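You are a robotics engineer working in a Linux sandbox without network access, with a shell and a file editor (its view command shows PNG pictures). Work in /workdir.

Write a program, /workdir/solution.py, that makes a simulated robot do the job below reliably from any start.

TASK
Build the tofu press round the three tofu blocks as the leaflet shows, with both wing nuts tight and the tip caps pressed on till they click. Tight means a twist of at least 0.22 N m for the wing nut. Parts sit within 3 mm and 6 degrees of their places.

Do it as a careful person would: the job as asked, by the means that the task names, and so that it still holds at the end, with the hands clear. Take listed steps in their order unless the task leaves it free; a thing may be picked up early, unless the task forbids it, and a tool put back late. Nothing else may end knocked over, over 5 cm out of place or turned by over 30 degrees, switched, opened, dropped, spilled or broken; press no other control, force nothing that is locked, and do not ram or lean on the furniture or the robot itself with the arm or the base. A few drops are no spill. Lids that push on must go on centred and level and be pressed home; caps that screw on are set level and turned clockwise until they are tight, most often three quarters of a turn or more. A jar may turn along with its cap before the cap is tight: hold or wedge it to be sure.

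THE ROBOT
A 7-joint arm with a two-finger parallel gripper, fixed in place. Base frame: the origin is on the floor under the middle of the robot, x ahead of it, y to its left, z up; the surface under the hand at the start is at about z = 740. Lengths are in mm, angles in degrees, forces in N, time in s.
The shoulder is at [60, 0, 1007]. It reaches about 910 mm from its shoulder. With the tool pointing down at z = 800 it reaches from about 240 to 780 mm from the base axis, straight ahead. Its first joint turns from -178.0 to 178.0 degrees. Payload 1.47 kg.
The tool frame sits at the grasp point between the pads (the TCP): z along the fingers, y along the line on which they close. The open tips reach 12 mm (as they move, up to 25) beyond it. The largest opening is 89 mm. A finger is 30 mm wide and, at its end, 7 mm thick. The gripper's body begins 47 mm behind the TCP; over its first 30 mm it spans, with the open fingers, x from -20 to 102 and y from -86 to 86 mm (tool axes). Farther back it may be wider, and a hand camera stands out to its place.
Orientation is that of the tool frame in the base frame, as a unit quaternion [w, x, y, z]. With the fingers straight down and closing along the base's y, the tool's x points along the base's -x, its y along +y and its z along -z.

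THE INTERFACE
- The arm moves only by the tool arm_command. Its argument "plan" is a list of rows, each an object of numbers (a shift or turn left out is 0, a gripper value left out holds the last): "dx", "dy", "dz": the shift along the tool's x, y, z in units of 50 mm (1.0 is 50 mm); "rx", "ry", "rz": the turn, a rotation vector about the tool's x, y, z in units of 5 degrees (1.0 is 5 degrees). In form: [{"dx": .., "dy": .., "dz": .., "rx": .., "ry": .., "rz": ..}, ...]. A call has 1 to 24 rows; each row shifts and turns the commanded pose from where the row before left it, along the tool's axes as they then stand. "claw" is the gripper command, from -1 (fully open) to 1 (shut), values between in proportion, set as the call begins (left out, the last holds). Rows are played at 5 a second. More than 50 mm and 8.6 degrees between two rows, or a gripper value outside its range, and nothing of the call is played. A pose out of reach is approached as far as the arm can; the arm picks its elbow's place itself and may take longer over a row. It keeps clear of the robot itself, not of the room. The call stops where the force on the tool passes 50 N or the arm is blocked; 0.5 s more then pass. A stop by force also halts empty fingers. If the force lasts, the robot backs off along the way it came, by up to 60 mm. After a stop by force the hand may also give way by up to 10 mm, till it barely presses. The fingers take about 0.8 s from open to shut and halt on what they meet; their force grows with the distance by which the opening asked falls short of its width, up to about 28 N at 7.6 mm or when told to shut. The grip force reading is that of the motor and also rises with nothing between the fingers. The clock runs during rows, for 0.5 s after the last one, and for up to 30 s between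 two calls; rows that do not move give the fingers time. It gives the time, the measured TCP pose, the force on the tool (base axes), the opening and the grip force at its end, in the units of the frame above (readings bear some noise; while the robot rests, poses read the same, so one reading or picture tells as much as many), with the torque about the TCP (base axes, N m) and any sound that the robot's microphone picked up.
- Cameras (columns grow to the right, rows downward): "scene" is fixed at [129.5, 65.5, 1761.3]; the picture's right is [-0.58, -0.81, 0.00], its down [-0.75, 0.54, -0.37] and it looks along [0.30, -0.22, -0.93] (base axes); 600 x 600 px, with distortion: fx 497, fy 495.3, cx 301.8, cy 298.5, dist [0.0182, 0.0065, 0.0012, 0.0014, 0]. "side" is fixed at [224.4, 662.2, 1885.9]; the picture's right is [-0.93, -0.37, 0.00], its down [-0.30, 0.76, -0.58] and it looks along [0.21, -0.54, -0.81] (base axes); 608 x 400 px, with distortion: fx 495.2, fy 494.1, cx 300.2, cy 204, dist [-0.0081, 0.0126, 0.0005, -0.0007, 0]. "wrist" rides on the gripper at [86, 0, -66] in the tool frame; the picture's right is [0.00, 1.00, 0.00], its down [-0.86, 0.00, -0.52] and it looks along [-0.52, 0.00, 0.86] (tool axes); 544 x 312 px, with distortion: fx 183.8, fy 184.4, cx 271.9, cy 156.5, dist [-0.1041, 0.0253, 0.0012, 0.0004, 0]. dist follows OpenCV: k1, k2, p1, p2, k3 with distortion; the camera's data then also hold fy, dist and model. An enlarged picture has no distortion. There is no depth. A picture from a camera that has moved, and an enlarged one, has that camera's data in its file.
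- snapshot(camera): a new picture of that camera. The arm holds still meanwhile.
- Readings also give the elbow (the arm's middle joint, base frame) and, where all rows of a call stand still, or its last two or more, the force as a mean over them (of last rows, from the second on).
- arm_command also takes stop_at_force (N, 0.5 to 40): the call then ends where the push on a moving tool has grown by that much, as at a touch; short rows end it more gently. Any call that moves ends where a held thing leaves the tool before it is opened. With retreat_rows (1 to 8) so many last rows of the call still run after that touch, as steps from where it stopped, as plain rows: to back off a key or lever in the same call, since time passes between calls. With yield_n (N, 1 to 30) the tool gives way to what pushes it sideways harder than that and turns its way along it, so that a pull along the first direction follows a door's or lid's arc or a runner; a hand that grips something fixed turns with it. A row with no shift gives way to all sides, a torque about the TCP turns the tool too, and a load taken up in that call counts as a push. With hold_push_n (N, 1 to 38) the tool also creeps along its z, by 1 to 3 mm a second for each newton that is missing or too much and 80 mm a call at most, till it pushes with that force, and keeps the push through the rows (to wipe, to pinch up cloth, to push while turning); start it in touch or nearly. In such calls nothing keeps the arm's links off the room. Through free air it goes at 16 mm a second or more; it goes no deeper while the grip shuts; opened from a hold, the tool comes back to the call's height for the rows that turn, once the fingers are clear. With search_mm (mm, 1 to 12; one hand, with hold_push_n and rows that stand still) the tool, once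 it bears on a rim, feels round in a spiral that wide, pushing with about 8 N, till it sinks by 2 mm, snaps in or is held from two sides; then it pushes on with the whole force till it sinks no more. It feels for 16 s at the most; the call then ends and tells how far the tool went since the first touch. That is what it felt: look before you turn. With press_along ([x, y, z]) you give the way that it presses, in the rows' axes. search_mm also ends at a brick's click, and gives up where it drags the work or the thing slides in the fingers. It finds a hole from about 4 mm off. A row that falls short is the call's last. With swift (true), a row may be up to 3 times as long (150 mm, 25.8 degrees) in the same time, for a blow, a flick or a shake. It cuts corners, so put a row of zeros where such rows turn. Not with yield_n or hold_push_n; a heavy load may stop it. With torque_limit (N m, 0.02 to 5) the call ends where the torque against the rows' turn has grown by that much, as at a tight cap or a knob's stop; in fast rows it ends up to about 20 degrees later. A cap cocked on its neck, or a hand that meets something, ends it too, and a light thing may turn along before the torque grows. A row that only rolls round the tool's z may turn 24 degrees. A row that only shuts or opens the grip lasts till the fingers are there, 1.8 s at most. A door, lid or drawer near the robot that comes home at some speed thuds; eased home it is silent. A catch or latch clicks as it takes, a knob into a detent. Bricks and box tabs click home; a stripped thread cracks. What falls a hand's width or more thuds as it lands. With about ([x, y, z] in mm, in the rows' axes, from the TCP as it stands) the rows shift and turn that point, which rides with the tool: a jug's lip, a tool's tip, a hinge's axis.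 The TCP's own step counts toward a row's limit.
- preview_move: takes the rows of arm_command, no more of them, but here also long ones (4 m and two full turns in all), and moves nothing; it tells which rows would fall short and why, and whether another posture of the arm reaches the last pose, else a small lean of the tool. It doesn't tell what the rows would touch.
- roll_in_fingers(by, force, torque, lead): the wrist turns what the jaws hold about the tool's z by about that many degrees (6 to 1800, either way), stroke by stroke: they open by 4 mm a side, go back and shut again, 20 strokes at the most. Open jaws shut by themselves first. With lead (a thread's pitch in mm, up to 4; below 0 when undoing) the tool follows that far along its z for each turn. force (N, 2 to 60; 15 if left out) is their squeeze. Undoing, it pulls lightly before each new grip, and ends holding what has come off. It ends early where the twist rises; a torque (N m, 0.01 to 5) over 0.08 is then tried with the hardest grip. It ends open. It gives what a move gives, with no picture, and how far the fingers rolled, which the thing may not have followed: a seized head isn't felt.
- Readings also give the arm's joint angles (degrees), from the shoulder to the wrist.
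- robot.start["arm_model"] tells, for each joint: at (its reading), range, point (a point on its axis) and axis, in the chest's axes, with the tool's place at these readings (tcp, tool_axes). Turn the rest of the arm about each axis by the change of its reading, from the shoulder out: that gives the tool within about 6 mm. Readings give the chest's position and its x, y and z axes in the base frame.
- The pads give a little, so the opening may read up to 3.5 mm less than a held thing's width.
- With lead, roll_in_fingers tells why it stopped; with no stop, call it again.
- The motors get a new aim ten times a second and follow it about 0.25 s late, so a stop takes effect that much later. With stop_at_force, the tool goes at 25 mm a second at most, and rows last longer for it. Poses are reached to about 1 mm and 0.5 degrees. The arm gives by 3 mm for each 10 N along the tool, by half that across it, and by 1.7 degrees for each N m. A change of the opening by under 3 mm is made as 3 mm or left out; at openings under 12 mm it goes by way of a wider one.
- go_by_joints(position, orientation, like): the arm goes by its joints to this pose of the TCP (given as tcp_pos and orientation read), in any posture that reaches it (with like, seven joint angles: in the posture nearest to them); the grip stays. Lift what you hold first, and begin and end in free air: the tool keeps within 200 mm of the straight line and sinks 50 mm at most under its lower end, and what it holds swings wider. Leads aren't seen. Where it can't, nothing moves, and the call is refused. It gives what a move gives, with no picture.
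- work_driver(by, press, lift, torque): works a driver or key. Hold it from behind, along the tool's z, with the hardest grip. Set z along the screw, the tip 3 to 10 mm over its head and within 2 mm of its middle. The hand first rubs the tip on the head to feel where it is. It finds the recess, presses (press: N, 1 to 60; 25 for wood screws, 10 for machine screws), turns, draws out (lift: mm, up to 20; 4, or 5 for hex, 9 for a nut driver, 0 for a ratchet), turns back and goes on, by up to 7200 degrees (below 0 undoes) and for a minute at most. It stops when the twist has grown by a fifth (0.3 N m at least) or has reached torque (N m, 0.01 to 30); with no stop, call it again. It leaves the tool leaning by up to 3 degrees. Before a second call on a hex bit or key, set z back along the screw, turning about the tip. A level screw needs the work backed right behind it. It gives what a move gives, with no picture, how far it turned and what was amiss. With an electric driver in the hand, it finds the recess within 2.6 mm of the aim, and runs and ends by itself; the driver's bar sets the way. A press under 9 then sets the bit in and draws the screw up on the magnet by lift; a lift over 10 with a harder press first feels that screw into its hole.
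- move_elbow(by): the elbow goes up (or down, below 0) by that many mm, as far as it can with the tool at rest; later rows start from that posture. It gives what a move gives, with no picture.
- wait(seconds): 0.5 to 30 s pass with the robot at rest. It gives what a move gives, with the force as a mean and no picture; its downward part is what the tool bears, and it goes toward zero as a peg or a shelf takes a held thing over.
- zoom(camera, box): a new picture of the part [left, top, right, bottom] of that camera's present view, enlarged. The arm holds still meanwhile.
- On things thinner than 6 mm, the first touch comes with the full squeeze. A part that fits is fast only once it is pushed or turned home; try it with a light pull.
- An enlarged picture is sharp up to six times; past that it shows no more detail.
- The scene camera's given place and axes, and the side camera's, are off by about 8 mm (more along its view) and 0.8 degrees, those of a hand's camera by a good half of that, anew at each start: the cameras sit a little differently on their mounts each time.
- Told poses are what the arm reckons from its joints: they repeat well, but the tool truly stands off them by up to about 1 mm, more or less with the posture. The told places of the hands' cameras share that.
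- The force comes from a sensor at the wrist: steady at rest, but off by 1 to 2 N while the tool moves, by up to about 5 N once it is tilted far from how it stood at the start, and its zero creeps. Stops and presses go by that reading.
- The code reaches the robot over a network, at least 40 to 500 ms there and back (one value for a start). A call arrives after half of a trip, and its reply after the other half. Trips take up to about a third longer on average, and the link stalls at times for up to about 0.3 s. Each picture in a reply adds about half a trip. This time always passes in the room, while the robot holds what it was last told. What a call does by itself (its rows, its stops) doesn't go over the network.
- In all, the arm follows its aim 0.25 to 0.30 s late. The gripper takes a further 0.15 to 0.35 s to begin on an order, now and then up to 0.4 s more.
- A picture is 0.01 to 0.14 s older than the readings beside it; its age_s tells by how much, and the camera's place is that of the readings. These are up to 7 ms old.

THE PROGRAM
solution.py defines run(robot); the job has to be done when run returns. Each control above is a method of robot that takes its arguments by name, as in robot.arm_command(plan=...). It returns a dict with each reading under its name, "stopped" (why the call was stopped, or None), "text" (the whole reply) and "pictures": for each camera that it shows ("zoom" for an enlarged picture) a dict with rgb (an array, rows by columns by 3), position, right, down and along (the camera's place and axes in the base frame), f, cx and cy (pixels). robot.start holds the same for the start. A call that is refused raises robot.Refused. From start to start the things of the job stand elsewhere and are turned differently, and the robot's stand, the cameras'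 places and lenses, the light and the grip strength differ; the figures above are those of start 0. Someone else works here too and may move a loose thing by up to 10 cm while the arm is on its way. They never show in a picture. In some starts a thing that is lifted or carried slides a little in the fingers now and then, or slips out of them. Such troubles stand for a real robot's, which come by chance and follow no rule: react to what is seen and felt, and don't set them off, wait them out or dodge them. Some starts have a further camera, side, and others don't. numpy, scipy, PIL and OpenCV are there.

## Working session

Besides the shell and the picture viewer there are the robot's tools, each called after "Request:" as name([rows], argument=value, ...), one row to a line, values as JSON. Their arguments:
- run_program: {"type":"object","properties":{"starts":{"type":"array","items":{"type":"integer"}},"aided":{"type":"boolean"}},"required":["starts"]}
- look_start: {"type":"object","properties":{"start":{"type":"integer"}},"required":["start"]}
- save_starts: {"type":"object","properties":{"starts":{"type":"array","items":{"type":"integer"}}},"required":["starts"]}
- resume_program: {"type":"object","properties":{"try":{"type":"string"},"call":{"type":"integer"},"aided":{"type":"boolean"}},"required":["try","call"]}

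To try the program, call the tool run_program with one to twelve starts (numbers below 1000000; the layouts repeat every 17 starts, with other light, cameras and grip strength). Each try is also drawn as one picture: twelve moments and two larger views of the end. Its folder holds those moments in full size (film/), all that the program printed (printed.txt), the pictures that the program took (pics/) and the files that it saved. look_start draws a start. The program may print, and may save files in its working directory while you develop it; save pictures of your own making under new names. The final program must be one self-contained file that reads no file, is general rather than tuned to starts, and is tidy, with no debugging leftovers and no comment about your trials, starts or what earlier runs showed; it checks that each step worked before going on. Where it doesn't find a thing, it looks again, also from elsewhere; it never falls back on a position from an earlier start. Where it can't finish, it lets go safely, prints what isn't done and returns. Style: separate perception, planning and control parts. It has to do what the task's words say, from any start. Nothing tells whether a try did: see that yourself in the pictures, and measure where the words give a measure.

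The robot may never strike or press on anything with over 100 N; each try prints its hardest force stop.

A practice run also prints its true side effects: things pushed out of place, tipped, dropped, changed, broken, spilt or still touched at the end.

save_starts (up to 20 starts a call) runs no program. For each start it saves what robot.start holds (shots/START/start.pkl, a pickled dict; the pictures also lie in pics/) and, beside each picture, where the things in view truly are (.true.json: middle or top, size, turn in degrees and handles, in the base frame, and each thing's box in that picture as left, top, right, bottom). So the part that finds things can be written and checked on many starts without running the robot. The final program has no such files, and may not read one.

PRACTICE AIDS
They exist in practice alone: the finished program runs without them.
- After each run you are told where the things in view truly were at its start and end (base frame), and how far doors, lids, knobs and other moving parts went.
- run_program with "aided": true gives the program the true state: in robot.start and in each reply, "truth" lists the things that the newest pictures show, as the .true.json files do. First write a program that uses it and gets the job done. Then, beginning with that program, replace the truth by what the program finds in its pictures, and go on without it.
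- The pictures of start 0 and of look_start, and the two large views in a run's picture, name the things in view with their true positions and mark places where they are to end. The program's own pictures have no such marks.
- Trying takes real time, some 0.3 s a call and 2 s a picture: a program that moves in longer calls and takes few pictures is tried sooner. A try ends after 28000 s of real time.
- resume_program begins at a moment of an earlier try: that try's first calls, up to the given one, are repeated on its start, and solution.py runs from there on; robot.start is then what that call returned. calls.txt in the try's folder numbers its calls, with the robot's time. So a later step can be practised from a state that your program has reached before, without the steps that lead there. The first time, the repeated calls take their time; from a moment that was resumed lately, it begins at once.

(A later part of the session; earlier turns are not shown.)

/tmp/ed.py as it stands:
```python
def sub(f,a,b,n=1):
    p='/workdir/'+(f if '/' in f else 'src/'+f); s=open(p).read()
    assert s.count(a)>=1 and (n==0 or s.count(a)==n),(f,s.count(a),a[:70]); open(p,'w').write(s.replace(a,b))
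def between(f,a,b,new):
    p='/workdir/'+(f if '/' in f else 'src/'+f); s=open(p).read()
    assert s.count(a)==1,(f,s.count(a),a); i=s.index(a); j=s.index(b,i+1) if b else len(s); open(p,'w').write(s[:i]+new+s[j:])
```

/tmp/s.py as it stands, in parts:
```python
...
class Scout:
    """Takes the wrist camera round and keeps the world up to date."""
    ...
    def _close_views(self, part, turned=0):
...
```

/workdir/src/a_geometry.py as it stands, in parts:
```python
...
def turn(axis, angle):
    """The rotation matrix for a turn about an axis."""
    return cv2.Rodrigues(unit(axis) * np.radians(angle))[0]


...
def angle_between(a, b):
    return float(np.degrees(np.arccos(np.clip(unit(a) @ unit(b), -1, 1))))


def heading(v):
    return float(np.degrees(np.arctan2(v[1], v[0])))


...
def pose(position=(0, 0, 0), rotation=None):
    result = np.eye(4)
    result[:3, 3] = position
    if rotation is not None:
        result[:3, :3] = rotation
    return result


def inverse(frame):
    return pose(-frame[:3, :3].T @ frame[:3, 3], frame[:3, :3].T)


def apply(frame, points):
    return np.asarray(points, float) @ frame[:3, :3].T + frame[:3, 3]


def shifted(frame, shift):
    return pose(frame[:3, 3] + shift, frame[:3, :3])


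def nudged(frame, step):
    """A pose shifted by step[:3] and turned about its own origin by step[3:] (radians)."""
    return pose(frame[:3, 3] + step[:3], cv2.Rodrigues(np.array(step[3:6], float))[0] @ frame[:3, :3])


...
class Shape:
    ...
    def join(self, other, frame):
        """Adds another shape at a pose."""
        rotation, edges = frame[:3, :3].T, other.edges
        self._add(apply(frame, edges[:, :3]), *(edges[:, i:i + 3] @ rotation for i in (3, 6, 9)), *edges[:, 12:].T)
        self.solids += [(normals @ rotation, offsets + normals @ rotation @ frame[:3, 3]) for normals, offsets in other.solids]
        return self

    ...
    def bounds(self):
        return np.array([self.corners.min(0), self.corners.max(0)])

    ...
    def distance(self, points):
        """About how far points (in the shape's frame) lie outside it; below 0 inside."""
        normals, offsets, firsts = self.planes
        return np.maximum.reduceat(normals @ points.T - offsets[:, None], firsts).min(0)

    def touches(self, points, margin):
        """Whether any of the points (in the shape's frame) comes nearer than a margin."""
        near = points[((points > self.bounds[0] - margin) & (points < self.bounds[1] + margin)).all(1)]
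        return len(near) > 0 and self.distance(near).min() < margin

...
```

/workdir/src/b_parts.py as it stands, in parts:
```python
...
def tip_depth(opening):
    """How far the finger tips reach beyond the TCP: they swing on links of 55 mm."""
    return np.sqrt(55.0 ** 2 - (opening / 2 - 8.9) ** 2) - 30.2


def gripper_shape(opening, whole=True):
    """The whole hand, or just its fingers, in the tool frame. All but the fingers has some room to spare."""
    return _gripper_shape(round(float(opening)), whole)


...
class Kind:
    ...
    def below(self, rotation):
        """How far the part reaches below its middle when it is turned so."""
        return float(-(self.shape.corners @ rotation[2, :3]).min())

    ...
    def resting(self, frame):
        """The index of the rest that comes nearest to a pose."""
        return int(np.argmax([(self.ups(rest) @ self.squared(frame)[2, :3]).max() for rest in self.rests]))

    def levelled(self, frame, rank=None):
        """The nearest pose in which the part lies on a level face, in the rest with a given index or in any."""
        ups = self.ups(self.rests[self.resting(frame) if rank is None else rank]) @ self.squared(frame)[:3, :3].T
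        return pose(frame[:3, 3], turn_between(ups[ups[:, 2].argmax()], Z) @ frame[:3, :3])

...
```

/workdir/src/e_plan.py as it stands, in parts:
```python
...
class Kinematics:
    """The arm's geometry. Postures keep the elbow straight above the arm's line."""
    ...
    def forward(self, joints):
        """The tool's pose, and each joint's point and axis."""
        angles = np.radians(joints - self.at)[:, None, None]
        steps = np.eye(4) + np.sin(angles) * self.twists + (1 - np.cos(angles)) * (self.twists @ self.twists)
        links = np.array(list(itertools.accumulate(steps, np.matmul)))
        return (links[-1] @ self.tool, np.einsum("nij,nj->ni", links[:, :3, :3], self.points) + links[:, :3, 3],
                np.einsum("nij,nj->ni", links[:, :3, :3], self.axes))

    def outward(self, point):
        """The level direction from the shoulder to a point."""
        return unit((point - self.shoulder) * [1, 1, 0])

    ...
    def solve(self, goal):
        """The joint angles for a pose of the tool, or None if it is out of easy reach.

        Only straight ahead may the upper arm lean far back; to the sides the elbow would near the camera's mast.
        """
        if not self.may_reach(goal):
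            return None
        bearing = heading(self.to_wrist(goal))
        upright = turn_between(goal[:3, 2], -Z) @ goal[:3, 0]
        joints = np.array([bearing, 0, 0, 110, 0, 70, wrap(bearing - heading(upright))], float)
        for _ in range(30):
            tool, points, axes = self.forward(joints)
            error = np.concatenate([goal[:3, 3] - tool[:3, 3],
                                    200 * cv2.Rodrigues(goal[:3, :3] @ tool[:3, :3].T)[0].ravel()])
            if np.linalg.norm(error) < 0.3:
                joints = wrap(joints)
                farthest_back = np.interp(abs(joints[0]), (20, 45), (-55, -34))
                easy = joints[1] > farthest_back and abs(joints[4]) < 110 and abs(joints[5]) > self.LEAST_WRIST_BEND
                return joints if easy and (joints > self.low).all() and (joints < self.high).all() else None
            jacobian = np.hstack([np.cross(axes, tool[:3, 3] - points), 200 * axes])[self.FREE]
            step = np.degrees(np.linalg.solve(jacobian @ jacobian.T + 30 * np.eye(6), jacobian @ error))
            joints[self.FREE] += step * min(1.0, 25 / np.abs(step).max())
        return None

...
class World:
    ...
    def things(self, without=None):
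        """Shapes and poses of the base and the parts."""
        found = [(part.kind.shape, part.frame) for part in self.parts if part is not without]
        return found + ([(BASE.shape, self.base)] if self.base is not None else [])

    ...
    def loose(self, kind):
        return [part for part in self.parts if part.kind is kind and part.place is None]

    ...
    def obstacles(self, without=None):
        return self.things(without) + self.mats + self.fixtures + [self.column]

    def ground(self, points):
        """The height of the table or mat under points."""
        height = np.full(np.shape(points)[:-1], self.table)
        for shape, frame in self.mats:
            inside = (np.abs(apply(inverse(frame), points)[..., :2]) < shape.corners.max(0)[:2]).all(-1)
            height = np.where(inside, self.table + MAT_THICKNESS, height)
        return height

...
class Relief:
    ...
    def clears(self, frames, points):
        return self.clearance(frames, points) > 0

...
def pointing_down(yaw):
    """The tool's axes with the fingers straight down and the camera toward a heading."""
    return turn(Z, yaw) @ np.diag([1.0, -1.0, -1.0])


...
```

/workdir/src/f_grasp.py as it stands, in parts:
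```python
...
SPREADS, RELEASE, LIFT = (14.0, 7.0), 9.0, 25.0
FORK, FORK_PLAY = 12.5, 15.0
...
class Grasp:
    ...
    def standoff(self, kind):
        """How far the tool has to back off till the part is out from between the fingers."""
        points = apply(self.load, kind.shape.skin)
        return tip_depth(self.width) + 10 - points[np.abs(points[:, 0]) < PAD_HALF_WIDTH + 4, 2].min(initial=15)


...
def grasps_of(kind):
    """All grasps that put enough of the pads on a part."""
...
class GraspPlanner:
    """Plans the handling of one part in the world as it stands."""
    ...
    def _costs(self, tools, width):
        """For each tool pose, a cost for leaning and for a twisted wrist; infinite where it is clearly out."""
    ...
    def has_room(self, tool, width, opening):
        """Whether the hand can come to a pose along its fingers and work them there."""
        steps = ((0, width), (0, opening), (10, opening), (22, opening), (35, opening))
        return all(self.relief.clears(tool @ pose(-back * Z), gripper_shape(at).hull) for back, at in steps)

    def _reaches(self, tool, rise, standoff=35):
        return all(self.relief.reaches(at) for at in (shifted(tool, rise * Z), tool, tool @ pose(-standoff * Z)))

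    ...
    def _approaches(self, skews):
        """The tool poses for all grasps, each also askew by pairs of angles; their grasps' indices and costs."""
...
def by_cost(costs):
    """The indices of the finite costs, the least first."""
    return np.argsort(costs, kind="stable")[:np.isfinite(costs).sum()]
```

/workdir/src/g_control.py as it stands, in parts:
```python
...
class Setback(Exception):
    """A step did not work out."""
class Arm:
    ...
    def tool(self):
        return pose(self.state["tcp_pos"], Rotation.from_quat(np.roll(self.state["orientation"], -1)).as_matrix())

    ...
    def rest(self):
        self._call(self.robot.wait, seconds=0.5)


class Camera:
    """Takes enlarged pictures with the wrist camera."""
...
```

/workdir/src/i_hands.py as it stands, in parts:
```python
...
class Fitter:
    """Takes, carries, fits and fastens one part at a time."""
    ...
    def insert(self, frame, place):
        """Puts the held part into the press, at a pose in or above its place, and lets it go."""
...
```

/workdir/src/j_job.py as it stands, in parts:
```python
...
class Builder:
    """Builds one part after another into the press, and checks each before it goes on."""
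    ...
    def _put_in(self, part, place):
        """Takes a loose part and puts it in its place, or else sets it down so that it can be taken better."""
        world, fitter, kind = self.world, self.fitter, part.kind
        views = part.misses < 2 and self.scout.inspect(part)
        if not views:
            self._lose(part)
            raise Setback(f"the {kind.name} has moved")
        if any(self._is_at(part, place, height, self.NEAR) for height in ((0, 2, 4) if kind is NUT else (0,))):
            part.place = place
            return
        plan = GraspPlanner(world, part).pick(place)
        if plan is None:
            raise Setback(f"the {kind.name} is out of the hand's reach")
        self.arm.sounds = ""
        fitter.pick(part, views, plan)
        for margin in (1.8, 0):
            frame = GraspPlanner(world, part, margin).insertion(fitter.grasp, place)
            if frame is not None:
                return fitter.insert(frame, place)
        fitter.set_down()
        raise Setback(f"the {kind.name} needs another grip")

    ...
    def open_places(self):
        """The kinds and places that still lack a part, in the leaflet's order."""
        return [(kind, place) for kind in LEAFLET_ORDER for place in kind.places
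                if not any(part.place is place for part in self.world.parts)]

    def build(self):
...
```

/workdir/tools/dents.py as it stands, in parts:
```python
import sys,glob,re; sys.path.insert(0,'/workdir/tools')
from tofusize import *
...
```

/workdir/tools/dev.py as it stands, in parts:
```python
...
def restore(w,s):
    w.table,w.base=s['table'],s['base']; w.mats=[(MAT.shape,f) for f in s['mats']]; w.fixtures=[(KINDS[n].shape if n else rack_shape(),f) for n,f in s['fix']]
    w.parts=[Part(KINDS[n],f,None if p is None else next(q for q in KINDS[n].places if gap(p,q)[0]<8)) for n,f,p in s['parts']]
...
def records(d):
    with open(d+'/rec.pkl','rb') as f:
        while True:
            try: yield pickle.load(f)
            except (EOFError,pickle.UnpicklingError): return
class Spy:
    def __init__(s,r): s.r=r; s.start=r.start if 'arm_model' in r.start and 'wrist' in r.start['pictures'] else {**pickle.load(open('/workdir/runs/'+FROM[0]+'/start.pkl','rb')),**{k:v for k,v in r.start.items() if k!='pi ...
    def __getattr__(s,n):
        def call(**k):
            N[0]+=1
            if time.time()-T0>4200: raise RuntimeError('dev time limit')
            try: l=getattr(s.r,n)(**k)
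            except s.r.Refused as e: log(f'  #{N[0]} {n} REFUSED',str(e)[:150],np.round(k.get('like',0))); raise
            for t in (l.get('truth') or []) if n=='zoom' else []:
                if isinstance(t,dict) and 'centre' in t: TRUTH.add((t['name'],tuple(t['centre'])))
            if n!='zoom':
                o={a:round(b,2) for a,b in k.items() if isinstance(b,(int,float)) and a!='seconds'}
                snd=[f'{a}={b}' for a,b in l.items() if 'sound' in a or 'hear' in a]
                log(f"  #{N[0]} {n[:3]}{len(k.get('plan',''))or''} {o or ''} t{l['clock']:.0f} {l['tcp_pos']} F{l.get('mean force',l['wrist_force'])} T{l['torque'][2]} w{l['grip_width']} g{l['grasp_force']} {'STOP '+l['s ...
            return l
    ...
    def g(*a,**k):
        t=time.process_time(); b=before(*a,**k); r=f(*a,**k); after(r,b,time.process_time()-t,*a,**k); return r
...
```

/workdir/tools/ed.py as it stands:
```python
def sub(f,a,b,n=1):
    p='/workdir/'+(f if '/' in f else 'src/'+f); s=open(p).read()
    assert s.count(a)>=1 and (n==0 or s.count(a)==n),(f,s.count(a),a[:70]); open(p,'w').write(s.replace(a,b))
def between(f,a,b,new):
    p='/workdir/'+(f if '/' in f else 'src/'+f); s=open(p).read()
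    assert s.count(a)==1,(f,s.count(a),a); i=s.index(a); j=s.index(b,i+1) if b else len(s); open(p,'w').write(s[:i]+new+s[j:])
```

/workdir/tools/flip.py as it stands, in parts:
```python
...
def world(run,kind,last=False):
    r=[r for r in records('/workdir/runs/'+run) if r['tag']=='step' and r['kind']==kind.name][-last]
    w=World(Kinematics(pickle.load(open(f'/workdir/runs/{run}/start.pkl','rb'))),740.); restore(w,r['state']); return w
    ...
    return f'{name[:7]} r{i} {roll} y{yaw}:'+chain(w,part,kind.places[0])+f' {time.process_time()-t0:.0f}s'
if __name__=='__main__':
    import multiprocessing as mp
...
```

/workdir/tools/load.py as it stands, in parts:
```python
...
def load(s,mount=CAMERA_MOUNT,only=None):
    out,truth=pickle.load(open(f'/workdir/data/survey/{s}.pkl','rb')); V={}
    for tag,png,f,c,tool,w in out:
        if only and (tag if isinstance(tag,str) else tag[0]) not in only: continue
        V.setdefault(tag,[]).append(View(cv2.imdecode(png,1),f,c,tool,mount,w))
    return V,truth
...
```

```bash
cd /workdir && cat > tools/fuzz.py <<'E'
"""Planning only: kinematic mock robot, perfect perception, perturbed layouts. fuzz.py first last"""
import sys,glob,types; sys.path.insert(0,'/workdir/tools')
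from dev import *
if not os.path.exists('/workdir/data/states.pkl'):
    S=[]
    for d in sorted(glob.glob('/workdir/runs/02[89]*')+glob.glob('/workdir/runs/03[12]*')):
        s=next(r['state'] for r in records(d) if r['tag']=='step'); st=pickle.load(open(d+'/start.pkl','rb'))
        if len(s['parts'])==16: S.append((d[-3:],st,s))
    pickle.dump(S,open('/workdir/data/states.pkl','wb'))
S=pickle.load(open('/workdir/data/states.pkl','rb'))
class Mock:
    class Refused(Exception): pass
    def __init__(s,st): s.start=st; s.k=Kinematics(st); s.j=np.array([0,10,0,90,0,80,0.]); s.t=s.k.forward(s.j)[0]; s.w=88.8; s.g=0; s.bad=0
    def st(s): return {'tcp_pos':s.t[:3,3],'orientation':np.roll(Rotation.from_matrix(s.t[:3,:3]).as_quat(),1),'joint angles':s.j,'grip_width':s.w,'grasp_force':s.g,'wrist_force':[0,0,0],'torque':[0,0,0],'stopped':None}
    def arm_command(s,plan,claw=None,**k):
        if claw is not None: s.w,s.g=44.4*(1-claw),0
        for r in plan:
            if r: v=np.array(list(r.values())); s.t=s.t@nudged(np.eye(4),np.r_[v[:3]*50,np.radians(v[3:]*5)])
        j=s.k.solve(s.t); s.j=s.j if j is None else j
        return s.st()
    def go_by_joints(s,position,orientation,like): s.j=np.array(like); s.t=pose(position,Rotation.from_quat(np.roll(orientation,-1)).as_matrix()); return s.st()
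    def wait(s,seconds): return s.st()
Camera.view=lambda s,*a: types.SimpleNamespace(camera=s.arm.tool@CAMERA_MOUNT,screens=[])
def insp(s,p):
    v=s._close_views(p) or s._close_views(p,80)
    if len(v)<2: EV.append(f'views{len(v)} {p.kind.name}')
    return v
Scout.inspect=insp; Scout.glance=lambda s,p,v:p.frame; Scout.held=lambda s,p,l,_:Fit(l,1); Scout.check_base=lambda s,*a:s.world.base
Scout.examine=lambda s,p:(insp(s,p),pose((s.world.base@p.place)[:3,3],p.frame[:3,:3]))[1]; Scout.find_base_again=lambda s:None
def search(s,k,*a): raise Setback('lost '+k.name)
Scout.search=search
def close(s,k,w): r=s.arm.robot; r.w,r.g=w,20; s.arm.rest(); return True
Fitter._close=close; T=Fitter.tighten; Fitter.tighten=lambda s,p:T(s,p) or True
PR=Fitter.press
def press(s,p,m): s.arm.sounds='click'; PR(s,p,m)
Fitter.press=press; EV=[]
def init(s,*a): Exception.__init__(s,*a); EV.append(a[0])
Setback.__init__=init
def setup(seed):
    rng=np.random.default_rng(seed); n,st,s=S[seed%len(S)]; b=Builder(Mock(st)); w=b.world; restore(w,pickle.loads(pickle.dumps(s))); b.arm.rest(); b.lost_at=w.base[:3,3]
    sh=rng.uniform(-25,25,3)*[1,1,0]
    for f in [w.base]+[f for _,f in w.mats+w.fixtures]+[p.frame for p in w.parts]: f[:3,3]+=sh
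    free=lambda shape,f,things,m: not any(o.touches(apply(inverse(g)@f,shape.skin),m) for o,g in things)
    for _ in range(30):
        f=shifted(w.base,rng.uniform(-40,40,3)*[1,1,0])@pose(rotation=turn(Z,rng.uniform(0,360)))
        if free(BASE.shape,f,w.mats+w.fixtures+w.things()[:-1],5): w.base=f; break
    for p in w.parts:
        for _ in range(20*(rng.random()<(0.15 if 'wall' in p.kind.name else 0.5))):
            k=p.kind; R=turn(Z,rng.uniform(0,360) if 'wall' not in k.name else rng.uniform(-30,30))@k.levelled(p.frame)[:3,:3]; c=p.frame[:3,3]+turn(Z,rng.uniform(0,360))@X*rng.uniform(0,70)
            f=pose(c,R); g=w.ground(apply(f,k.shape.corners)); f[2,3]=g[0]+k.below(f)
            if np.ptp(g)==0 and free(k.shape,f,w.things(p)+w.fixtures,10): p.frame=f; break
    return n,b
if __name__=='__main__':
  for seed in (range(int(sys.argv[1]),int(sys.argv[2])) if sys.argv[1]!='s' else map(int,sys.argv[2:])):
    n,b=setup(seed); EV.clear(); t=time.time(); res='ok'
    try: b.build()
    except Setback as e:
        k=b.open_places()[0][0]; res='FAIL '+k.name+' '+' '.join(f"r{np.linalg.norm((p.frame[:3,3]-b.world.kinematics.shoulder)[:2]):.0f}" for p in b.world.loose(k))
    except Exception: res='CRASH '+traceback.format_exc()[-300:]
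    print(seed,n,res,dict(collections.Counter(e.replace('the ','') for e in EV if 'tofu block needs' not in e or EV.count(e)>3)) or '',flush=True)
E
time timeout 500 python tools/fuzz.py 0 3
```

```text
0 124 ok 
1 125 ok 
2 126 ok 
real	0m38.673s
user	0m38.016s
sys	0m0.540s
```

```bash
cd /workdir && (timeout 1700 python tools/fuzz.py 3 100 > /tmp/z0.txt 2>&1 & timeout 1700 python tools/fuzz.py 100 200 > /tmp/z1.txt 2>&1; wait); cat /tmp/z0.txt /tmp/z1.txt | wc -l; cat /tmp/z0.txt /tmp/z1.txt | grep -v 'ok $' | sed 's/needs another grip/stage/g' | grep -vE "ok \{('[a-z ]+ stage': [12],? ?)+\}" | cut -c1-170
```

```text
Still running in the background as job /tmp/bash_jobs.1000/9d783a7a3064 (pid 10037).
```

```bash
cat /tmp/bash_jobs.1000/9d783a7a3064/stdout
```

```text
197
4 128 FAIL tofu block r904 {"tofu block is out of hand's reach": 14}
11 135 FAIL long wall r889 {'long wall stage': 1, "long wall is out of hand's reach": 14}
16 140 FAIL tofu block r754 {'tofu block stage': 16}
34 134 FAIL nylon washer r250 r512 {"nylon washer is out of hand's reach": 14}
38 138 FAIL cross bar r294 {"cross bar is out of hand's reach": 14}
40 140 FAIL tofu block r895 {"tofu block is out of hand's reach": 14}
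59 135 FAIL tofu block r905 {"tofu block is out of hand's reach": 14}
71 146 FAIL nylon washer r557 r264 {"nylon washer is out of hand's reach": 14}
85 137 ok {'hand has no room to press on tip cap': 1}
88 140 FAIL tofu block r840 {"tofu block is out of hand's reach": 14}
109 137 ok {'hand has no room to press on tip cap': 1}
133 137 FAIL wing nut r734 {'hand has no room to turn wing nut': 14}
179 135 FAIL long wall r854 {"long wall is out of hand's reach": 14}
```

```bash
cd /workdir && python - <<'E'
import sys; sys.path.insert(0,'/workdir/tools')
from ed import *
between('f_grasp.py',"    def wrench(self):","def by_cost(",'''    def _from_above(self, tips, opening, yaw, lean):
        """The tool pose with the finger tips at a point; leaning outward, the arm reaches farther."""
        axes = turn(np.cross(self.world.kinematics.outward(tips), Z), lean) @ pointing_down(yaw)
        return pose(tips, axes) @ pose(-tip_depth(opening) * Z)

    def wrench(self):
        """A tool pose with the fingers as a fork over the wings of a nut, and how far it can turn clockwise from there."""
        frame = self.part.frame
        tips = frame[:3, 3] + 5.2 * Z
        bearing = heading(self.world.kinematics.outward(tips))
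        for lean, last in itertools.product((0, 3, 6), bearing - np.array([100, 130, 70, 160, 40])):
            angle = (heading(frame[:3, 0]) - last - 20) % 180 + 20
            tools = [self._from_above(tips, FORK, yaw, lean) for yaw in last + np.r_[angle, np.linspace(0, 200, 13)]]
            if all(self.relief.clears(tool, gripper_shape(FORK).corners) and self._reaches(tool, 30) for tool in tools):
                return tools[0], angle
        return None

    def push(self):
        """A tool pose that has the shut fingers' tips on top of the part, or None."""
        top = self.part.frame[:3, 3] + self.kind.shape.bounds[1, 2] * Z
        tools = np.array([self._from_above(top, 0, heading(self.world.base[:3, 0]) + yaw, lean)
                          for lean in (0, 6) for yaw in range(0, 360, 30)])
        return next((tools[i] for i in by_cost(self._costs(tools, 0))
                     if self.has_room(tools[i], 0, 0) and self._reaches(tools[i], LIFT)), None)


''')
E
cat > /tmp/u.py <<'E'
import sys; sys.path.insert(0,'/workdir/tools')
from fuzz import *
PK=GraspPlanner.pick; H=[]
def pk(s,p):
    r=PK(s,p); H.append(f"{P(s.part.frame)} rest{s.kind.resting(s.part.frame)} "+(f"w{r[1].width} t{angle_between(r[0][:3,2],-Z):.0f}" if r else 'none')); return r
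GraspPlanner.pick=pk; Builder.ATTEMPTS=3
for seed in map(int,sys.argv[1:]):
    n,b=setup(seed); w=b.world
    try: b.build(); print(seed,'ok',[e for e in EV if 'room' in e]); continue
    except Setback: pass
    k=b.open_places()[0][0]; p=min(w.loose(k),key=lambda p:gap(p.frame,w.column[1])[0]); o=w.kinematics.outward(p.frame[:3,3])
    print(seed,k.name,*dict.fromkeys(H[-3:]),'axes.out',(o@p.frame[:3,:3]).round(2),'near',sorted((round(float(s.distance(apply(inverse(f)@p.frame,k.shape.skin)).min())),str(nm(s))) for s,f in w.obstacles(p))[:3])
print(S[0][1]['arm_model']['range'],w.kinematics.spans,w.kinematics.wrist_behind)
E
(python /tmp/u.py 133 16 34 179 > /tmp/c0.txt 2>&1 & python /tmp/u.py 85 38 71 88 > /tmp/c1.txt 2>&1; wait); cat /tmp/c0.txt; head -n -1 /tmp/c1.txt
```

```text
133 wing nut (585.8 60.2 753.9 y-55.9 t0.0) rest0 w24 t10 (592.3 103.9 759.9 y115.3 t0.0) rest0 w41.1 t0 (705.0 12.3 759.9 y126.0 t0.0) rest0 w41.1 t10 axes.out [-0.66 -0.75 -0.  ] near [(0, 'base'), (0, 'nylon washer'), (8, 'cross bar')]
16 tofu block (824.4 308.6 760.2 y-34.0 t0.0) rest0 w31 t30 (810.6 73.2 770.2 y90.0 t0.0) rest0 w31 t10 (810.6 73.2 770.2 y-90.0 t0.0) rest0 w31 t10 axes.out [-0.1  1.   0. ] near [(0, 'mat'), (50, 'press block'), (94, 'wing nut')]
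34 nylon washer (167.5 -226.1 744.3 y41.3 t0.0) rest0 none axes.out [-0.27 -0.96  0.  ] near [(39, 'mat'), (90, 'wing nut'), (96, 'tip cap')]
179 long wall (297.9 820.2 780.1 y143.9 t0.0) rest0 none axes.out [ 0.34 -0.94 -0.  ] near [(0, 'None'), (0, 'mat'), (64, 'leaflet')]
[[-175.0, 175.0], [-116.0, 118.0], [-175.0, 175.0], [-3.0, 181.0], [-175.0, 175.0], [-95.0, 178.0], [-175.0, 175.0]] [np.float64(643.9515489329648), np.float64(180.35268195270157)] 246.71566078865612
85 ok []
38 cross bar (259.3 216.1 746.4 y-71.0 t0.0) rest0 none axes.out [-0.47  0.88 -0.  ] near [(0, 'mat'), (15, 'None'), (21, 'base')]
71 nylon washer (260.5 -171.1 743.8 y-15.2 t0.0) rest0 none axes.out [ 0.9  -0.43  0.  ] near [(10, 'mat'), (79, 'tip cap'), (113, 'wing nut')]
88 tofu block (837.3 318.7 760.2 y-166.2 t0.0) rest0 none axes.out [-0.99 -0.15  0.  ] near [(48, 'leaflet'), (105, 'base'), (130, 'mat')]
```

```bash
cd /workdir && cat runs/02[1589]*/log.txt runs/03[12]*/log.txt | grep -E 'SETBACK.*(moved|slipped)' | sort | uniq -c | awk '{printf "%s %s-%s %s; ",$1,$4,$5,$NF}'; echo; cat > /tmp/v.py <<'E'
import sys; sys.path.insert(0,'/workdir/tools')
from fuzz import *
k=Kinematics(S[0][1]); k.spans[1]=100
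for r in (200,230,260):
    print(r,*[f"t{t}:{None if (j:=k.solve(pose((60+r,0,765),turn(Y,t)@pointing_down(0)))) is None else j[[1,3,5]].round().astype(int)}" for t in (0,5,10,15,20,30,45)])
E
python /tmp/v.py; cat runs/02*/log.txt runs/03*/log.txt | grep REFUSED | sed 's/.*\[//; s/\.//g; s/\]//' | awk '{print $1","$2","$4}' | sort -u | tr '\n' ' ' | cut -c1-700
```

```text
3 move-was moved); 2 base-has moved; 1 cross-bar moved; 1 cross-bar slipped; 4 drain-plate moved; 2 drain-plate slipped; 1 long-wall moved; 3 long-wall slipped; 2 nylon-washer moved; 1 nylon-washer slipped; 1 press-block moved; 1 press-block slipped; 2 short-wall slipped; 5 tip-cap moved; 8 tofu-block moved; 1 tofu-block slipped; 3 wing-nut moved; 2 wing-nut slipped; 
200 t0:None t5:None t10:None t15:[-14 170  39] t20:[ -9 166  44] t30:[  0 157  53] t45:[ 13 144  67]
230 t0:None t5:None t10:[-12 169  33] t15:[ -8 164  39] t20:[ -4 160  44] t30:[  4 151  55] t45:[ 17 138  70]
260 t0:[-12 171  21] t5:[ -9 167  27] t10:[ -6 163  34] t15:[ -3 158  40] t20:[  1 154  45] t30:[  9 145  56] t45:[ 21 132  72]
-26,-48,151 -28,-44,166 -35,-8,152 -45,-9,151 116,-9,138 117,-16,147 121,-10,108 122,-9,107 122,-9,108 137,-13,126 145,3,94 160,27,67 161,-28,124 168,-20,122 17,-26,126 30,4,144 31,6,152 
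```

```bash
cd /workdir && cat > /tmp/v.py <<'E'
import sys; sys.path.insert(0,'/workdir/tools')
from fuzz import *
from f_grasp import grasps_of,by_cost
for seed,k,far in ((71,WASHER,1),(34,WASHER,1),(88,TOFU,-1)):
    n,b=setup(seed); w=b.world; p=min(w.loose(k),key=lambda p:far*gap(p.frame,w.column[1])[0]); pl=GraspPlanner(w,p); tools,ch,c=pl._approaches([(0,0)]); G=grasps_of(k); C=collections.Counter()
    for i in by_cost(c)[:1500]:
        t=tools[i]; g=G[ch[i]]; js=[w.kinematics.solve(a) for a in (shifted(t,LIFT*Z),t,t@pose(-g.standoff(k)*Z))]
        C['room' if not pl.has_room(t,g.width,g.width+9) else 'ik' if any(j is None for j in js) else 'arm' if not all(map(pl.relief.clears_arm,js)) else f'ok{round(angle_between(t[:3,2],-Z))}']+=1
    print(seed,len(c),dict(C))
E
python /tmp/v.py
```

```text
71 2672 {'arm': 922, 'room': 396, 'ik': 60, 'ok10': 70, 'ok5': 10, 'ok15': 42}
34 1780 {'arm': 1240, 'ik': 92, 'ok10': 36, 'ok15': 84, 'ok20': 48}
88 0 {}
```

```bash
cd /workdir && cat src/f_grasp.py
```

```text
from e_plan import *  # BUILD-DROP

# ======================================================================================
# Planning: how to take a part so that it can be built in, or at least be put down better
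# ======================================================================================

SPREADS, RELEASE, LIFT = (14.0, 7.0), 9.0, 25.0
FORK, FORK_PLAY = 12.5, 15.0


@dataclass(eq=False)
class Grasp:
    """A part's pose in the tool frame, the width between the fingers, and how poor the hold is."""

    load: np.ndarray
    width: float
    cost: float = 0.0

    def standoff(self, kind):
        """How far the tool has to back off till the part is out from between the fingers."""
        points = apply(self.load, kind.shape.skin)
        return tip_depth(self.width) + 10 - points[np.abs(points[:, 0]) < PAD_HALF_WIDTH + 4, 2].min(initial=15)


@functools.lru_cache(maxsize=None)
def grasps_of(kind):
    """All grasps that put enough of the pads on a part."""
    found = []
    for rank, hold in enumerate(kind.holds):
        options, sides = [], (1, -1) if hold.axis is Z and not kind.reversible else (1,)
        for side, quarter, pitch in itertools.product(sides, range(4), (0, 5, 10, 15, 20, 30, 45, 60, 70, 75, 80, 85)):
            approach = turn(hold.axis, 90 * quarter + pitch) @ np.roll(hold.axis, 1)
            axes = np.column_stack([side * np.cross(hold.axis, approach), side * hold.axis, approach])
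            face = hold.face @ axes
            for aside, depth in itertools.product({s * o for o in hold.offsets for s in (-1, 1)}, hold.depths):
                strip = face[np.abs(face[:, 0] - aside) < PAD_HALF_WIDTH - 2]
                if len(strip):
                    tip = strip[:, 2].min() + depth
                    patch = strip[(strip[:, 2] < tip) & (strip[:, 2] > tip - PAD_LENGTH)]
                    options.append((patch, depth, pose((-aside, -face[0, 1], tip_depth(hold.width) - tip), axes.T)))
        most = max(len(option[0]) for option in options)
        for patch, depth, load in options:
            if len(patch) >= min(0.35 * most, 30) and not gripper_shape(hold.width + 4).touches(apply(load, kind.shape.skin), 1):
                cost = 2 * rank + 2 * (1 - len(patch) / most) + 8 / depth + abs(patch[:, 0].mean()) / 25
                found.append(Grasp(load, hold.width, cost + abs(patch[:, 0].mean() + load[0, 3]) / 8))
    return found


@functools.lru_cache(maxsize=None)
def stands_of(kind, rank):
    """For each way in which a part can lie in one of its rests: its rotation, its height and its foot's bounds."""
    stands = []
    for level in (turn_between(up, Z) for up in kind.ups(kind.rests[rank])):
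        corners = kind.shape.corners @ level.T
        foot = corners[corners[:, 2] < corners[:, 2].min() + 1, :2]
        stands.append((level, kind.below(level), np.maximum([-foot.min(0), foot.max(0)], 1)))
    return stands


@functools.lru_cache(maxsize=None)
def release_of(kind, grasp, rank):
    """The pose over a level face from which a held part settles most surely into one of its rests, and a cost.

    To keep the hand off the ground, the part may be let go tilted, short of tipping, or a little above it.
    """
    best, hand = (None, np.inf), apply(inverse(grasp.load), np.vstack([gripper_shape(grasp.width).corners, -185 * Z]))
    for level, height, foot in stands_of(kind, rank):
        closing, approach = grasp.load[1:3, :3] @ level.T
        axis = unit(np.cross(Z, approach)) if approach[2] > -0.999 else closing
        barrier = np.hypot(height, foot.min(0).max() if kind.on_post else foot.min()) - height
        for share in (0, 0.15, 0.3, -0.3, 0.5, -0.5, 0.7, 0.88) if approach[2] < 0.6 else ():
            toward = np.cross(axis, Z)[:2] * np.copysign(1, share)
            tipping = np.arctan2((np.where(toward > 0, foot[1], foot[0]) / (np.abs(toward) + 1e-6)).min(), height)
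            rotation = turn(axis, share * np.degrees(tipping)) @ level
            under = -hand @ rotation[2]
            middle = max(kind.below(rotation), under[:-1].max() + 1.5, under[-1] + Relief.WRIST_RADIUS + 12)
            risk, tilt = (middle - height) / barrier, angle_between(rotation @ grasp.load[2, :3], -Z)
            if risk < 2.5 and middle < kind.below(rotation) + 4 and tilt / 12 + risk + 4 * share ** 2 < best[1]:
                best = pose(middle * Z, rotation), tilt / 12 + risk + 4 * share ** 2
    return best


def alike(kind, frame, spins):
    """The poses that are as good as the given one."""
    return frame @ _turns_alike(kind, spins)


@functools.lru_cache(maxsize=None)
def _turns_alike(kind, spins):
    return np.array([twin @ pose(rotation=turn(Z, a)) for twin in kind.twins() for a in range(0, 180, 15 if spins else 180)])


class GraspPlanner:
    """Plans the handling of one part in the world as it stands."""

    def __init__(self, world, part, margin=1.0):
        self.world, self.part, self.kind = world, part, part.kind
        self.relief = Relief(world, margin, part)

    def _costs(self, tools, width):
        """For each tool pose, a cost for leaning and for a twisted wrist; infinite where it is clearly out."""
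        tilt = np.degrees(np.arccos(np.clip(-tools[:, 2, 2], -1, 1)))
        outward = self.world.kinematics.outward(tools[:, :3, 3])
        twist = np.arccos(np.clip((outward * unit(np.cross(Z, tools[:, :3, 1]))).sum(1), -1, 1))
        possible = (tilt < 92) & self.world.kinematics.may_reach(tools)
        possible[possible] = self.relief.clears(tools[possible], gripper_shape(width).corners)
        return np.where(possible, tilt / 15 + (twist / 2.2) ** 4 / 3, np.inf)

    def has_room(self, tool, width, opening):
        """Whether the hand can come to a pose along its fingers and work them there."""
        steps = ((0, width), (0, opening), (10, opening), (22, opening), (35, opening))
        return all(self.relief.clears(tool @ pose(-back * Z), gripper_shape(at).hull) for back, at in steps)

    def _reaches(self, tool, rise, standoff=35):
        return all(self.relief.reaches(at) for at in (shifted(tool, rise * Z), tool, tool @ pose(-standoff * Z)))

    def _put(self, grasp, frames, rise):
        """The best of some poses at which the held part can be set down, or None."""
        tools = np.reshape(frames, (-1, 4, 4)) @ inverse(grasp.load)
        roomy = (i for i in by_cost(self._costs(tools, grasp.width))
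                 if self.has_room(tools[i], grasp.width, grasp.width + RELEASE))
        return next((frames[i] for i in itertools.islice(roomy, 12) if self._reaches(tools[i], rise)), None)

    def insertion(self, grasp, place):
        """The pose at which the held part goes into its place in the press, or None."""
        kind, goal = self.kind, self.world.base @ place
        frames = (self._put(grasp, alike(kind, shifted(goal, height * Z), kind.on_post), kind.entry + 4 - height)
                  for height in kind.slides)
        return next((frame for frame in frames if frame is not None), None)

    def _spots(self):
        """A few roomy spots on the mats, in easy reach."""
        world, radius = self.world, self.kind.radius
        room = MAT.shape.bounds[1] - min(radius, 60) - 3
        spots = np.vstack([apply(frame, grid(spaced(-room[0], room[0], 15), spaced(-room[1], room[1], 15), [5]))
                           for _, frame in world.mats])
        clearance = np.min([shape.distance(apply(inverse(frame), spots + 5 * Z))
                            for shape, frame in world.things(self.part) + world.fixtures], 0)
        reach = np.linalg.norm((spots - world.kinematics.shoulder)[:, :2], axis=1)
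        chosen = []
        for i in np.argsort(0.1 * np.abs(reach - 540) - np.minimum(clearance, 75)):
            if clearance[i] > min(radius, 40) and all(np.linalg.norm(spots[i] - other) > 70 for other in chosen):
                chosen.append(spots[i])
        return chosen[:6]

    def staging(self, grasp, rank):
        """A pose on a free spot from which the held part settles into one of its rests, or None."""
        frame = release_of(self.kind, grasp, rank)[0]
        if frame is None:
            return None
        return self._put(grasp, [pose(spot, turn(Z, yaw)) @ frame for spot in self._spots for yaw in range(0, 360, 30)], LIFT)

    def _approaches(self, skews):
        """The tool poses for all grasps, each also askew by pairs of angles; their grasps' indices and costs."""
        grasps, found = grasps_of(self.kind), []
        holds, widths = np.array([inverse(grasp.load) for grasp in grasps]), np.array([grasp.width for grasp in grasps])
        starts = alike(self.kind, self.kind.squared(self.part.frame), self.kind.round)
        for start, width, (tip, spin) in itertools.product(starts, np.unique(widths), skews):
            chosen = np.flatnonzero(widths == width)
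            tools = start @ holds[chosen]
            pivots = tools[:, :3, 3] + 18 * tools[:, :3, 2]
            tools[:, :3, :3] = turn(Z, spin) @ turn(np.cross(Z, tools[0, :3, 1]), tip) @ tools[:, :3, :3]
            tools[:, :3, 3] = pivots - 18 * tools[:, :3, 2]
            costs = self._costs(tools, width) + [grasps[i].cost for i in chosen] + abs(tip) / 3 + abs(spin) / 6
            for tried in self.world.grasps_tried:
                closing, pointing = (tools[:, :3, 1:3] * tried[:3, 1:3]).sum(1).T
                apart = ((tools[:, :3, 3] - tried[:3, 3]) ** 2).sum(1) / 150 + (2 - pointing - np.abs(closing)) / 0.05
                costs += (1.5 + 0.4 * closing) * np.exp(-apart)
            found.append([values[np.isfinite(costs)] for values in (tools, chosen, costs)])
        return [np.concatenate(values) for values in zip(*found)]

    def _search(self, approaches, spread, rank, place):
        """The best approach whose grasp lets the part be set down in a rest or, with no rank given, be built in."""
        kind, grasps, (tools, chosen, costs) = self.kind, grasps_of(self.kind), approaches
        if rank is None:
            put, axes = functools.partial(self.insertion, place=place), np.array([grasp.load[:3, :3] for grasp in grasps])
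            tilt = np.degrees(np.arccos(np.clip(-axes[:, 2] @ kind.ups(Z).T, -1, 1))).min(1)
            costs = costs + np.where((tilt < 92) & (np.abs(axes[:, 1, 2]) < 0.3), tilt / 12, np.inf)[chosen]
        else:
            put = functools.partial(self.staging, rank=rank)
            costs = costs + np.array([release_of(kind, grasp, rank)[1] for grasp in grasps])[chosen]
        put, tries = functools.lru_cache(maxsize=None)(put), 0
        for i in by_cost(costs)[:4000]:
            tool, grasp = tools[i], grasps[chosen[i]]
            points = apply(inverse(tool) @ self.part.frame, kind.shape.skin)
            between = (np.abs(points[:, 0]) < PAD_HALF_WIDTH + 2) & (points[:, 2] < tip_depth(grasp.width) + 1)
            opening = min(WIDEST, 2 * np.abs(points[between, 1]).max(initial=grasp.width / 2) + spread)
            if self.has_room(tool, grasp.width, opening + 2) and put(grasp) is not None:
                if self._reaches(tool, LIFT, grasp.standoff(kind)):
                    return tool, grasp, opening
                tries += 1
                if tries > 200:
                    break
        return None

    def pick(self, place):
        """A tool pose, grasp and opening with which the part can be built in, or else be set down more handily.

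        Where the fingers can't come square to it, they may tip or spin it a little as they close.
        """
        kind = self.kind
        ranks = [None, *range(kind.resting(self.part.frame) + 1)]
        angles = [side * angle for angle in (8, 14, 20, 25) for side in (-1, 1)]
        for skews in ([(0, 0)], [(angle, 0) for angle in angles] + [(0, angle) for angle in angles if kind.radius < 40]):
            approaches = self._approaches(skews)
            for rank, spread in itertools.product(ranks, SPREADS):
                plan = self._search(approaches, spread, rank, place)
                if plan:
                    return plan
        return None

    def _from_above(self, tips, opening, yaw, lean):
        """The tool pose with the finger tips at a point; leaning outward, the arm reaches farther."""
        axes = turn(np.cross(self.world.kinematics.outward(tips), Z), lean) @ pointing_down(yaw)
        return pose(tips, axes) @ pose(-tip_depth(opening) * Z)

    def wrench(self):
        """A tool pose with the fingers as a fork over the wings of a nut, and how far it can turn clockwise from there."""
        frame = self.part.frame
        tips = frame[:3, 3] + 5.2 * Z
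        bearing = heading(self.world.kinematics.outward(tips))
        for lean, last in itertools.product((0, 3, 6), bearing - np.array([100, 130, 70, 160, 40])):
            angle = (heading(frame[:3, 0]) - last - 20) % 180 + 20
            tools = [self._from_above(tips, FORK, yaw, lean) for yaw in last + np.r_[angle, np.linspace(0, 200, 13)]]
            if all(self.relief.clears(tool, gripper_shape(FORK).corners) and self._reaches(tool, 30) for tool in tools):
                return tools[0], angle
        return None

    def push(self):
        """A tool pose that has the shut fingers' tips on top of the part, or None."""
        top = self.part.frame[:3, 3] + self.kind.shape.bounds[1, 2] * Z
        tools = np.array([self._from_above(top, 0, heading(self.world.base[:3, 0]) + yaw, lean)
                          for lean in (0, 6) for yaw in range(0, 360, 30)])
        return next((tools[i] for i in by_cost(self._costs(tools, 0))
                     if self.has_room(tools[i], 0, 0) and self._reaches(tools[i], LIFT)), None)


def by_cost(costs):
    """The indices of the finite costs, the least first."""
    return np.argsort(costs, kind="stable")[:np.isfinite(costs).sum()]
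```

```bash
cd /workdir && cat tools/fuzz.py && cat /tmp/u.py && cat tools/ed.py
```

```text
"""Planning only: kinematic mock robot, perfect perception, perturbed layouts. fuzz.py first last"""
import sys,glob,types; sys.path.insert(0,'/workdir/tools')
from dev import *
if not os.path.exists('/workdir/data/states.pkl'):
    S=[]
    for d in sorted(glob.glob('/workdir/runs/02[89]*')+glob.glob('/workdir/runs/03[12]*')):
        s=next(r['state'] for r in records(d) if r['tag']=='step'); st=pickle.load(open(d+'/start.pkl','rb'))
        if len(s['parts'])==16: S.append((d[-3:],st,s))
    pickle.dump(S,open('/workdir/data/states.pkl','wb'))
S=pickle.load(open('/workdir/data/states.pkl','rb'))
class Mock:
    class Refused(Exception): pass
    def __init__(s,st): s.start=st; s.k=Kinematics(st); s.j=np.array([0,10,0,90,0,80,0.]); s.t=s.k.forward(s.j)[0]; s.w=88.8; s.g=0; s.bad=0
    def st(s): return {'tcp_pos':s.t[:3,3],'orientation':np.roll(Rotation.from_matrix(s.t[:3,:3]).as_quat(),1),'joint angles':s.j,'grip_width':s.w,'grasp_force':s.g,'wrist_force':[0,0,0],'torque':[0,0,0],'stopped':None}
    def arm_command(s,plan,claw=None,**k):
        if claw is not None: s.w,s.g=44.4*(1-claw),0
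        for r in plan:
            if r: v=np.array(list(r.values())); s.t=s.t@nudged(np.eye(4),np.r_[v[:3]*50,np.radians(v[3:]*5)])
        j=s.k.solve(s.t); s.j=s.j if j is None else j
        return s.st()
    def go_by_joints(s,position,orientation,like): s.j=np.array(like); s.t=pose(position,Rotation.from_quat(np.roll(orientation,-1)).as_matrix()); return s.st()
    def wait(s,seconds): return s.st()
Camera.view=lambda s,*a: types.SimpleNamespace(camera=s.arm.tool@CAMERA_MOUNT,screens=[])
def insp(s,p):
    v=s._close_views(p) or s._close_views(p,80)
    if len(v)<2: EV.append(f'views{len(v)} {p.kind.name}')
    return v
Scout.inspect=insp; Scout.glance=lambda s,p,v:p.frame; Scout.held=lambda s,p,l,_:Fit(l,1); Scout.check_base=lambda s,*a:s.world.base
Scout.examine=lambda s,p:(insp(s,p),pose((s.world.base@p.place)[:3,3],p.frame[:3,:3]))[1]; Scout.find_base_again=lambda s:None
def search(s,k,*a): raise Setback('lost '+k.name)
Scout.search=search
def close(s,k,w): r=s.arm.robot; r.w,r.g=w,20; s.arm.rest(); return True
Fitter._close=close; T=Fitter.tighten; Fitter.tighten=lambda s,p:T(s,p) or True
PR=Fitter.press
def press(s,p,m): s.arm.sounds='click'; PR(s,p,m)
Fitter.press=press; EV=[]
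def init(s,*a): Exception.__init__(s,*a); EV.append(a[0])
Setback.__init__=init
def setup(seed):
    rng=np.random.default_rng(seed); n,st,s=S[seed%len(S)]; b=Builder(Mock(st)); w=b.world; restore(w,pickle.loads(pickle.dumps(s))); b.arm.rest(); b.lost_at=w.base[:3,3]
    sh=rng.uniform(-25,25,3)*[1,1,0]
    for f in [w.base]+[f for _,f in w.mats+w.fixtures]+[p.frame for p in w.parts]: f[:3,3]+=sh
    free=lambda shape,f,things,m: not any(o.touches(apply(inverse(g)@f,shape.skin),m) for o,g in things)
    for _ in range(30):
        f=shifted(w.base,rng.uniform(-40,40,3)*[1,1,0])@pose(rotation=turn(Z,rng.uniform(0,360)))
        if free(BASE.shape,f,w.mats+w.fixtures+w.things()[:-1],5): w.base=f; break
    for p in w.parts:
        for _ in range(20*(rng.random()<(0.15 if 'wall' in p.kind.name else 0.5))):
            k=p.kind; R=turn(Z,rng.uniform(0,360) if 'wall' not in k.name else rng.uniform(-30,30))@k.levelled(p.frame)[:3,:3]; c=p.frame[:3,3]+turn(Z,rng.uniform(0,360))@X*rng.uniform(0,70)
            f=pose(c,R); g=w.ground(apply(f,k.shape.corners)); f[2,3]=g[0]+k.below(f)
            if np.ptp(g)==0 and free(k.shape,f,w.things(p)+w.fixtures,10): p.frame=f; break
    return n,b
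if __name__=='__main__':
  for seed in (range(int(sys.argv[1]),int(sys.argv[2])) if sys.argv[1]!='s' else map(int,sys.argv[2:])):
    n,b=setup(seed); EV.clear(); t=time.time(); res='ok'
    try: b.build()
    except Setback as e:
        k=b.open_places()[0][0]; res='FAIL '+k.name+' '+' '.join(f"r{np.linalg.norm((p.frame[:3,3]-b.world.kinematics.shoulder)[:2]):.0f}" for p in b.world.loose(k))
    except Exception: res='CRASH '+traceback.format_exc()[-300:]
    print(seed,n,res,dict(collections.Counter(e.replace('the ','') for e in EV if 'tofu block needs' not in e or EV.count(e)>3)) or '',flush=True)
import sys; sys.path.insert(0,'/workdir/tools')
from fuzz import *
PK=GraspPlanner.pick; H=[]
def pk(s,p):
    r=PK(s,p); H.append(f"{P(s.part.frame)} rest{s.kind.resting(s.part.frame)} "+(f"w{r[1].width} t{angle_between(r[0][:3,2],-Z):.0f}" if r else 'none')); return r
GraspPlanner.pick=pk; Builder.ATTEMPTS=3
for seed in map(int,sys.argv[1:]):
    n,b=setup(seed); w=b.world
    try: b.build(); print(seed,'ok',[e for e in EV if 'room' in e]); continue
    except Setback: pass
    k=b.open_places()[0][0]; p=min(w.loose(k),key=lambda p:gap(p.frame,w.column[1])[0]); o=w.kinematics.outward(p.frame[:3,3])
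    print(seed,k.name,*dict.fromkeys(H[-3:]),'axes.out',(o@p.frame[:3,:3]).round(2),'near',sorted((round(float(s.distance(apply(inverse(f)@p.frame,k.shape.skin)).min())),str(nm(s))) for s,f in w.obstacles(p))[:3])
print(S[0][1]['arm_model']['range'],w.kinematics.spans,w.kinematics.wrist_behind)
def sub(f,a,b,n=1):
    p='/workdir/'+(f if '/' in f else 'src/'+f); s=open(p).read()
    assert s.count(a)>=1 and (n==0 or s.count(a)==n),(f,s.count(a),a[:70]); open(p,'w').write(s.replace(a,b))
def between(f,a,b,new):
    p='/workdir/'+(f if '/' in f else 'src/'+f); s=open(p).read()
    assert s.count(a)==1,(f,s.count(a),a); i=s.index(a); j=s.index(b,i+1) if b else len(s); open(p,'w').write(s[:i]+new+s[j:])
```

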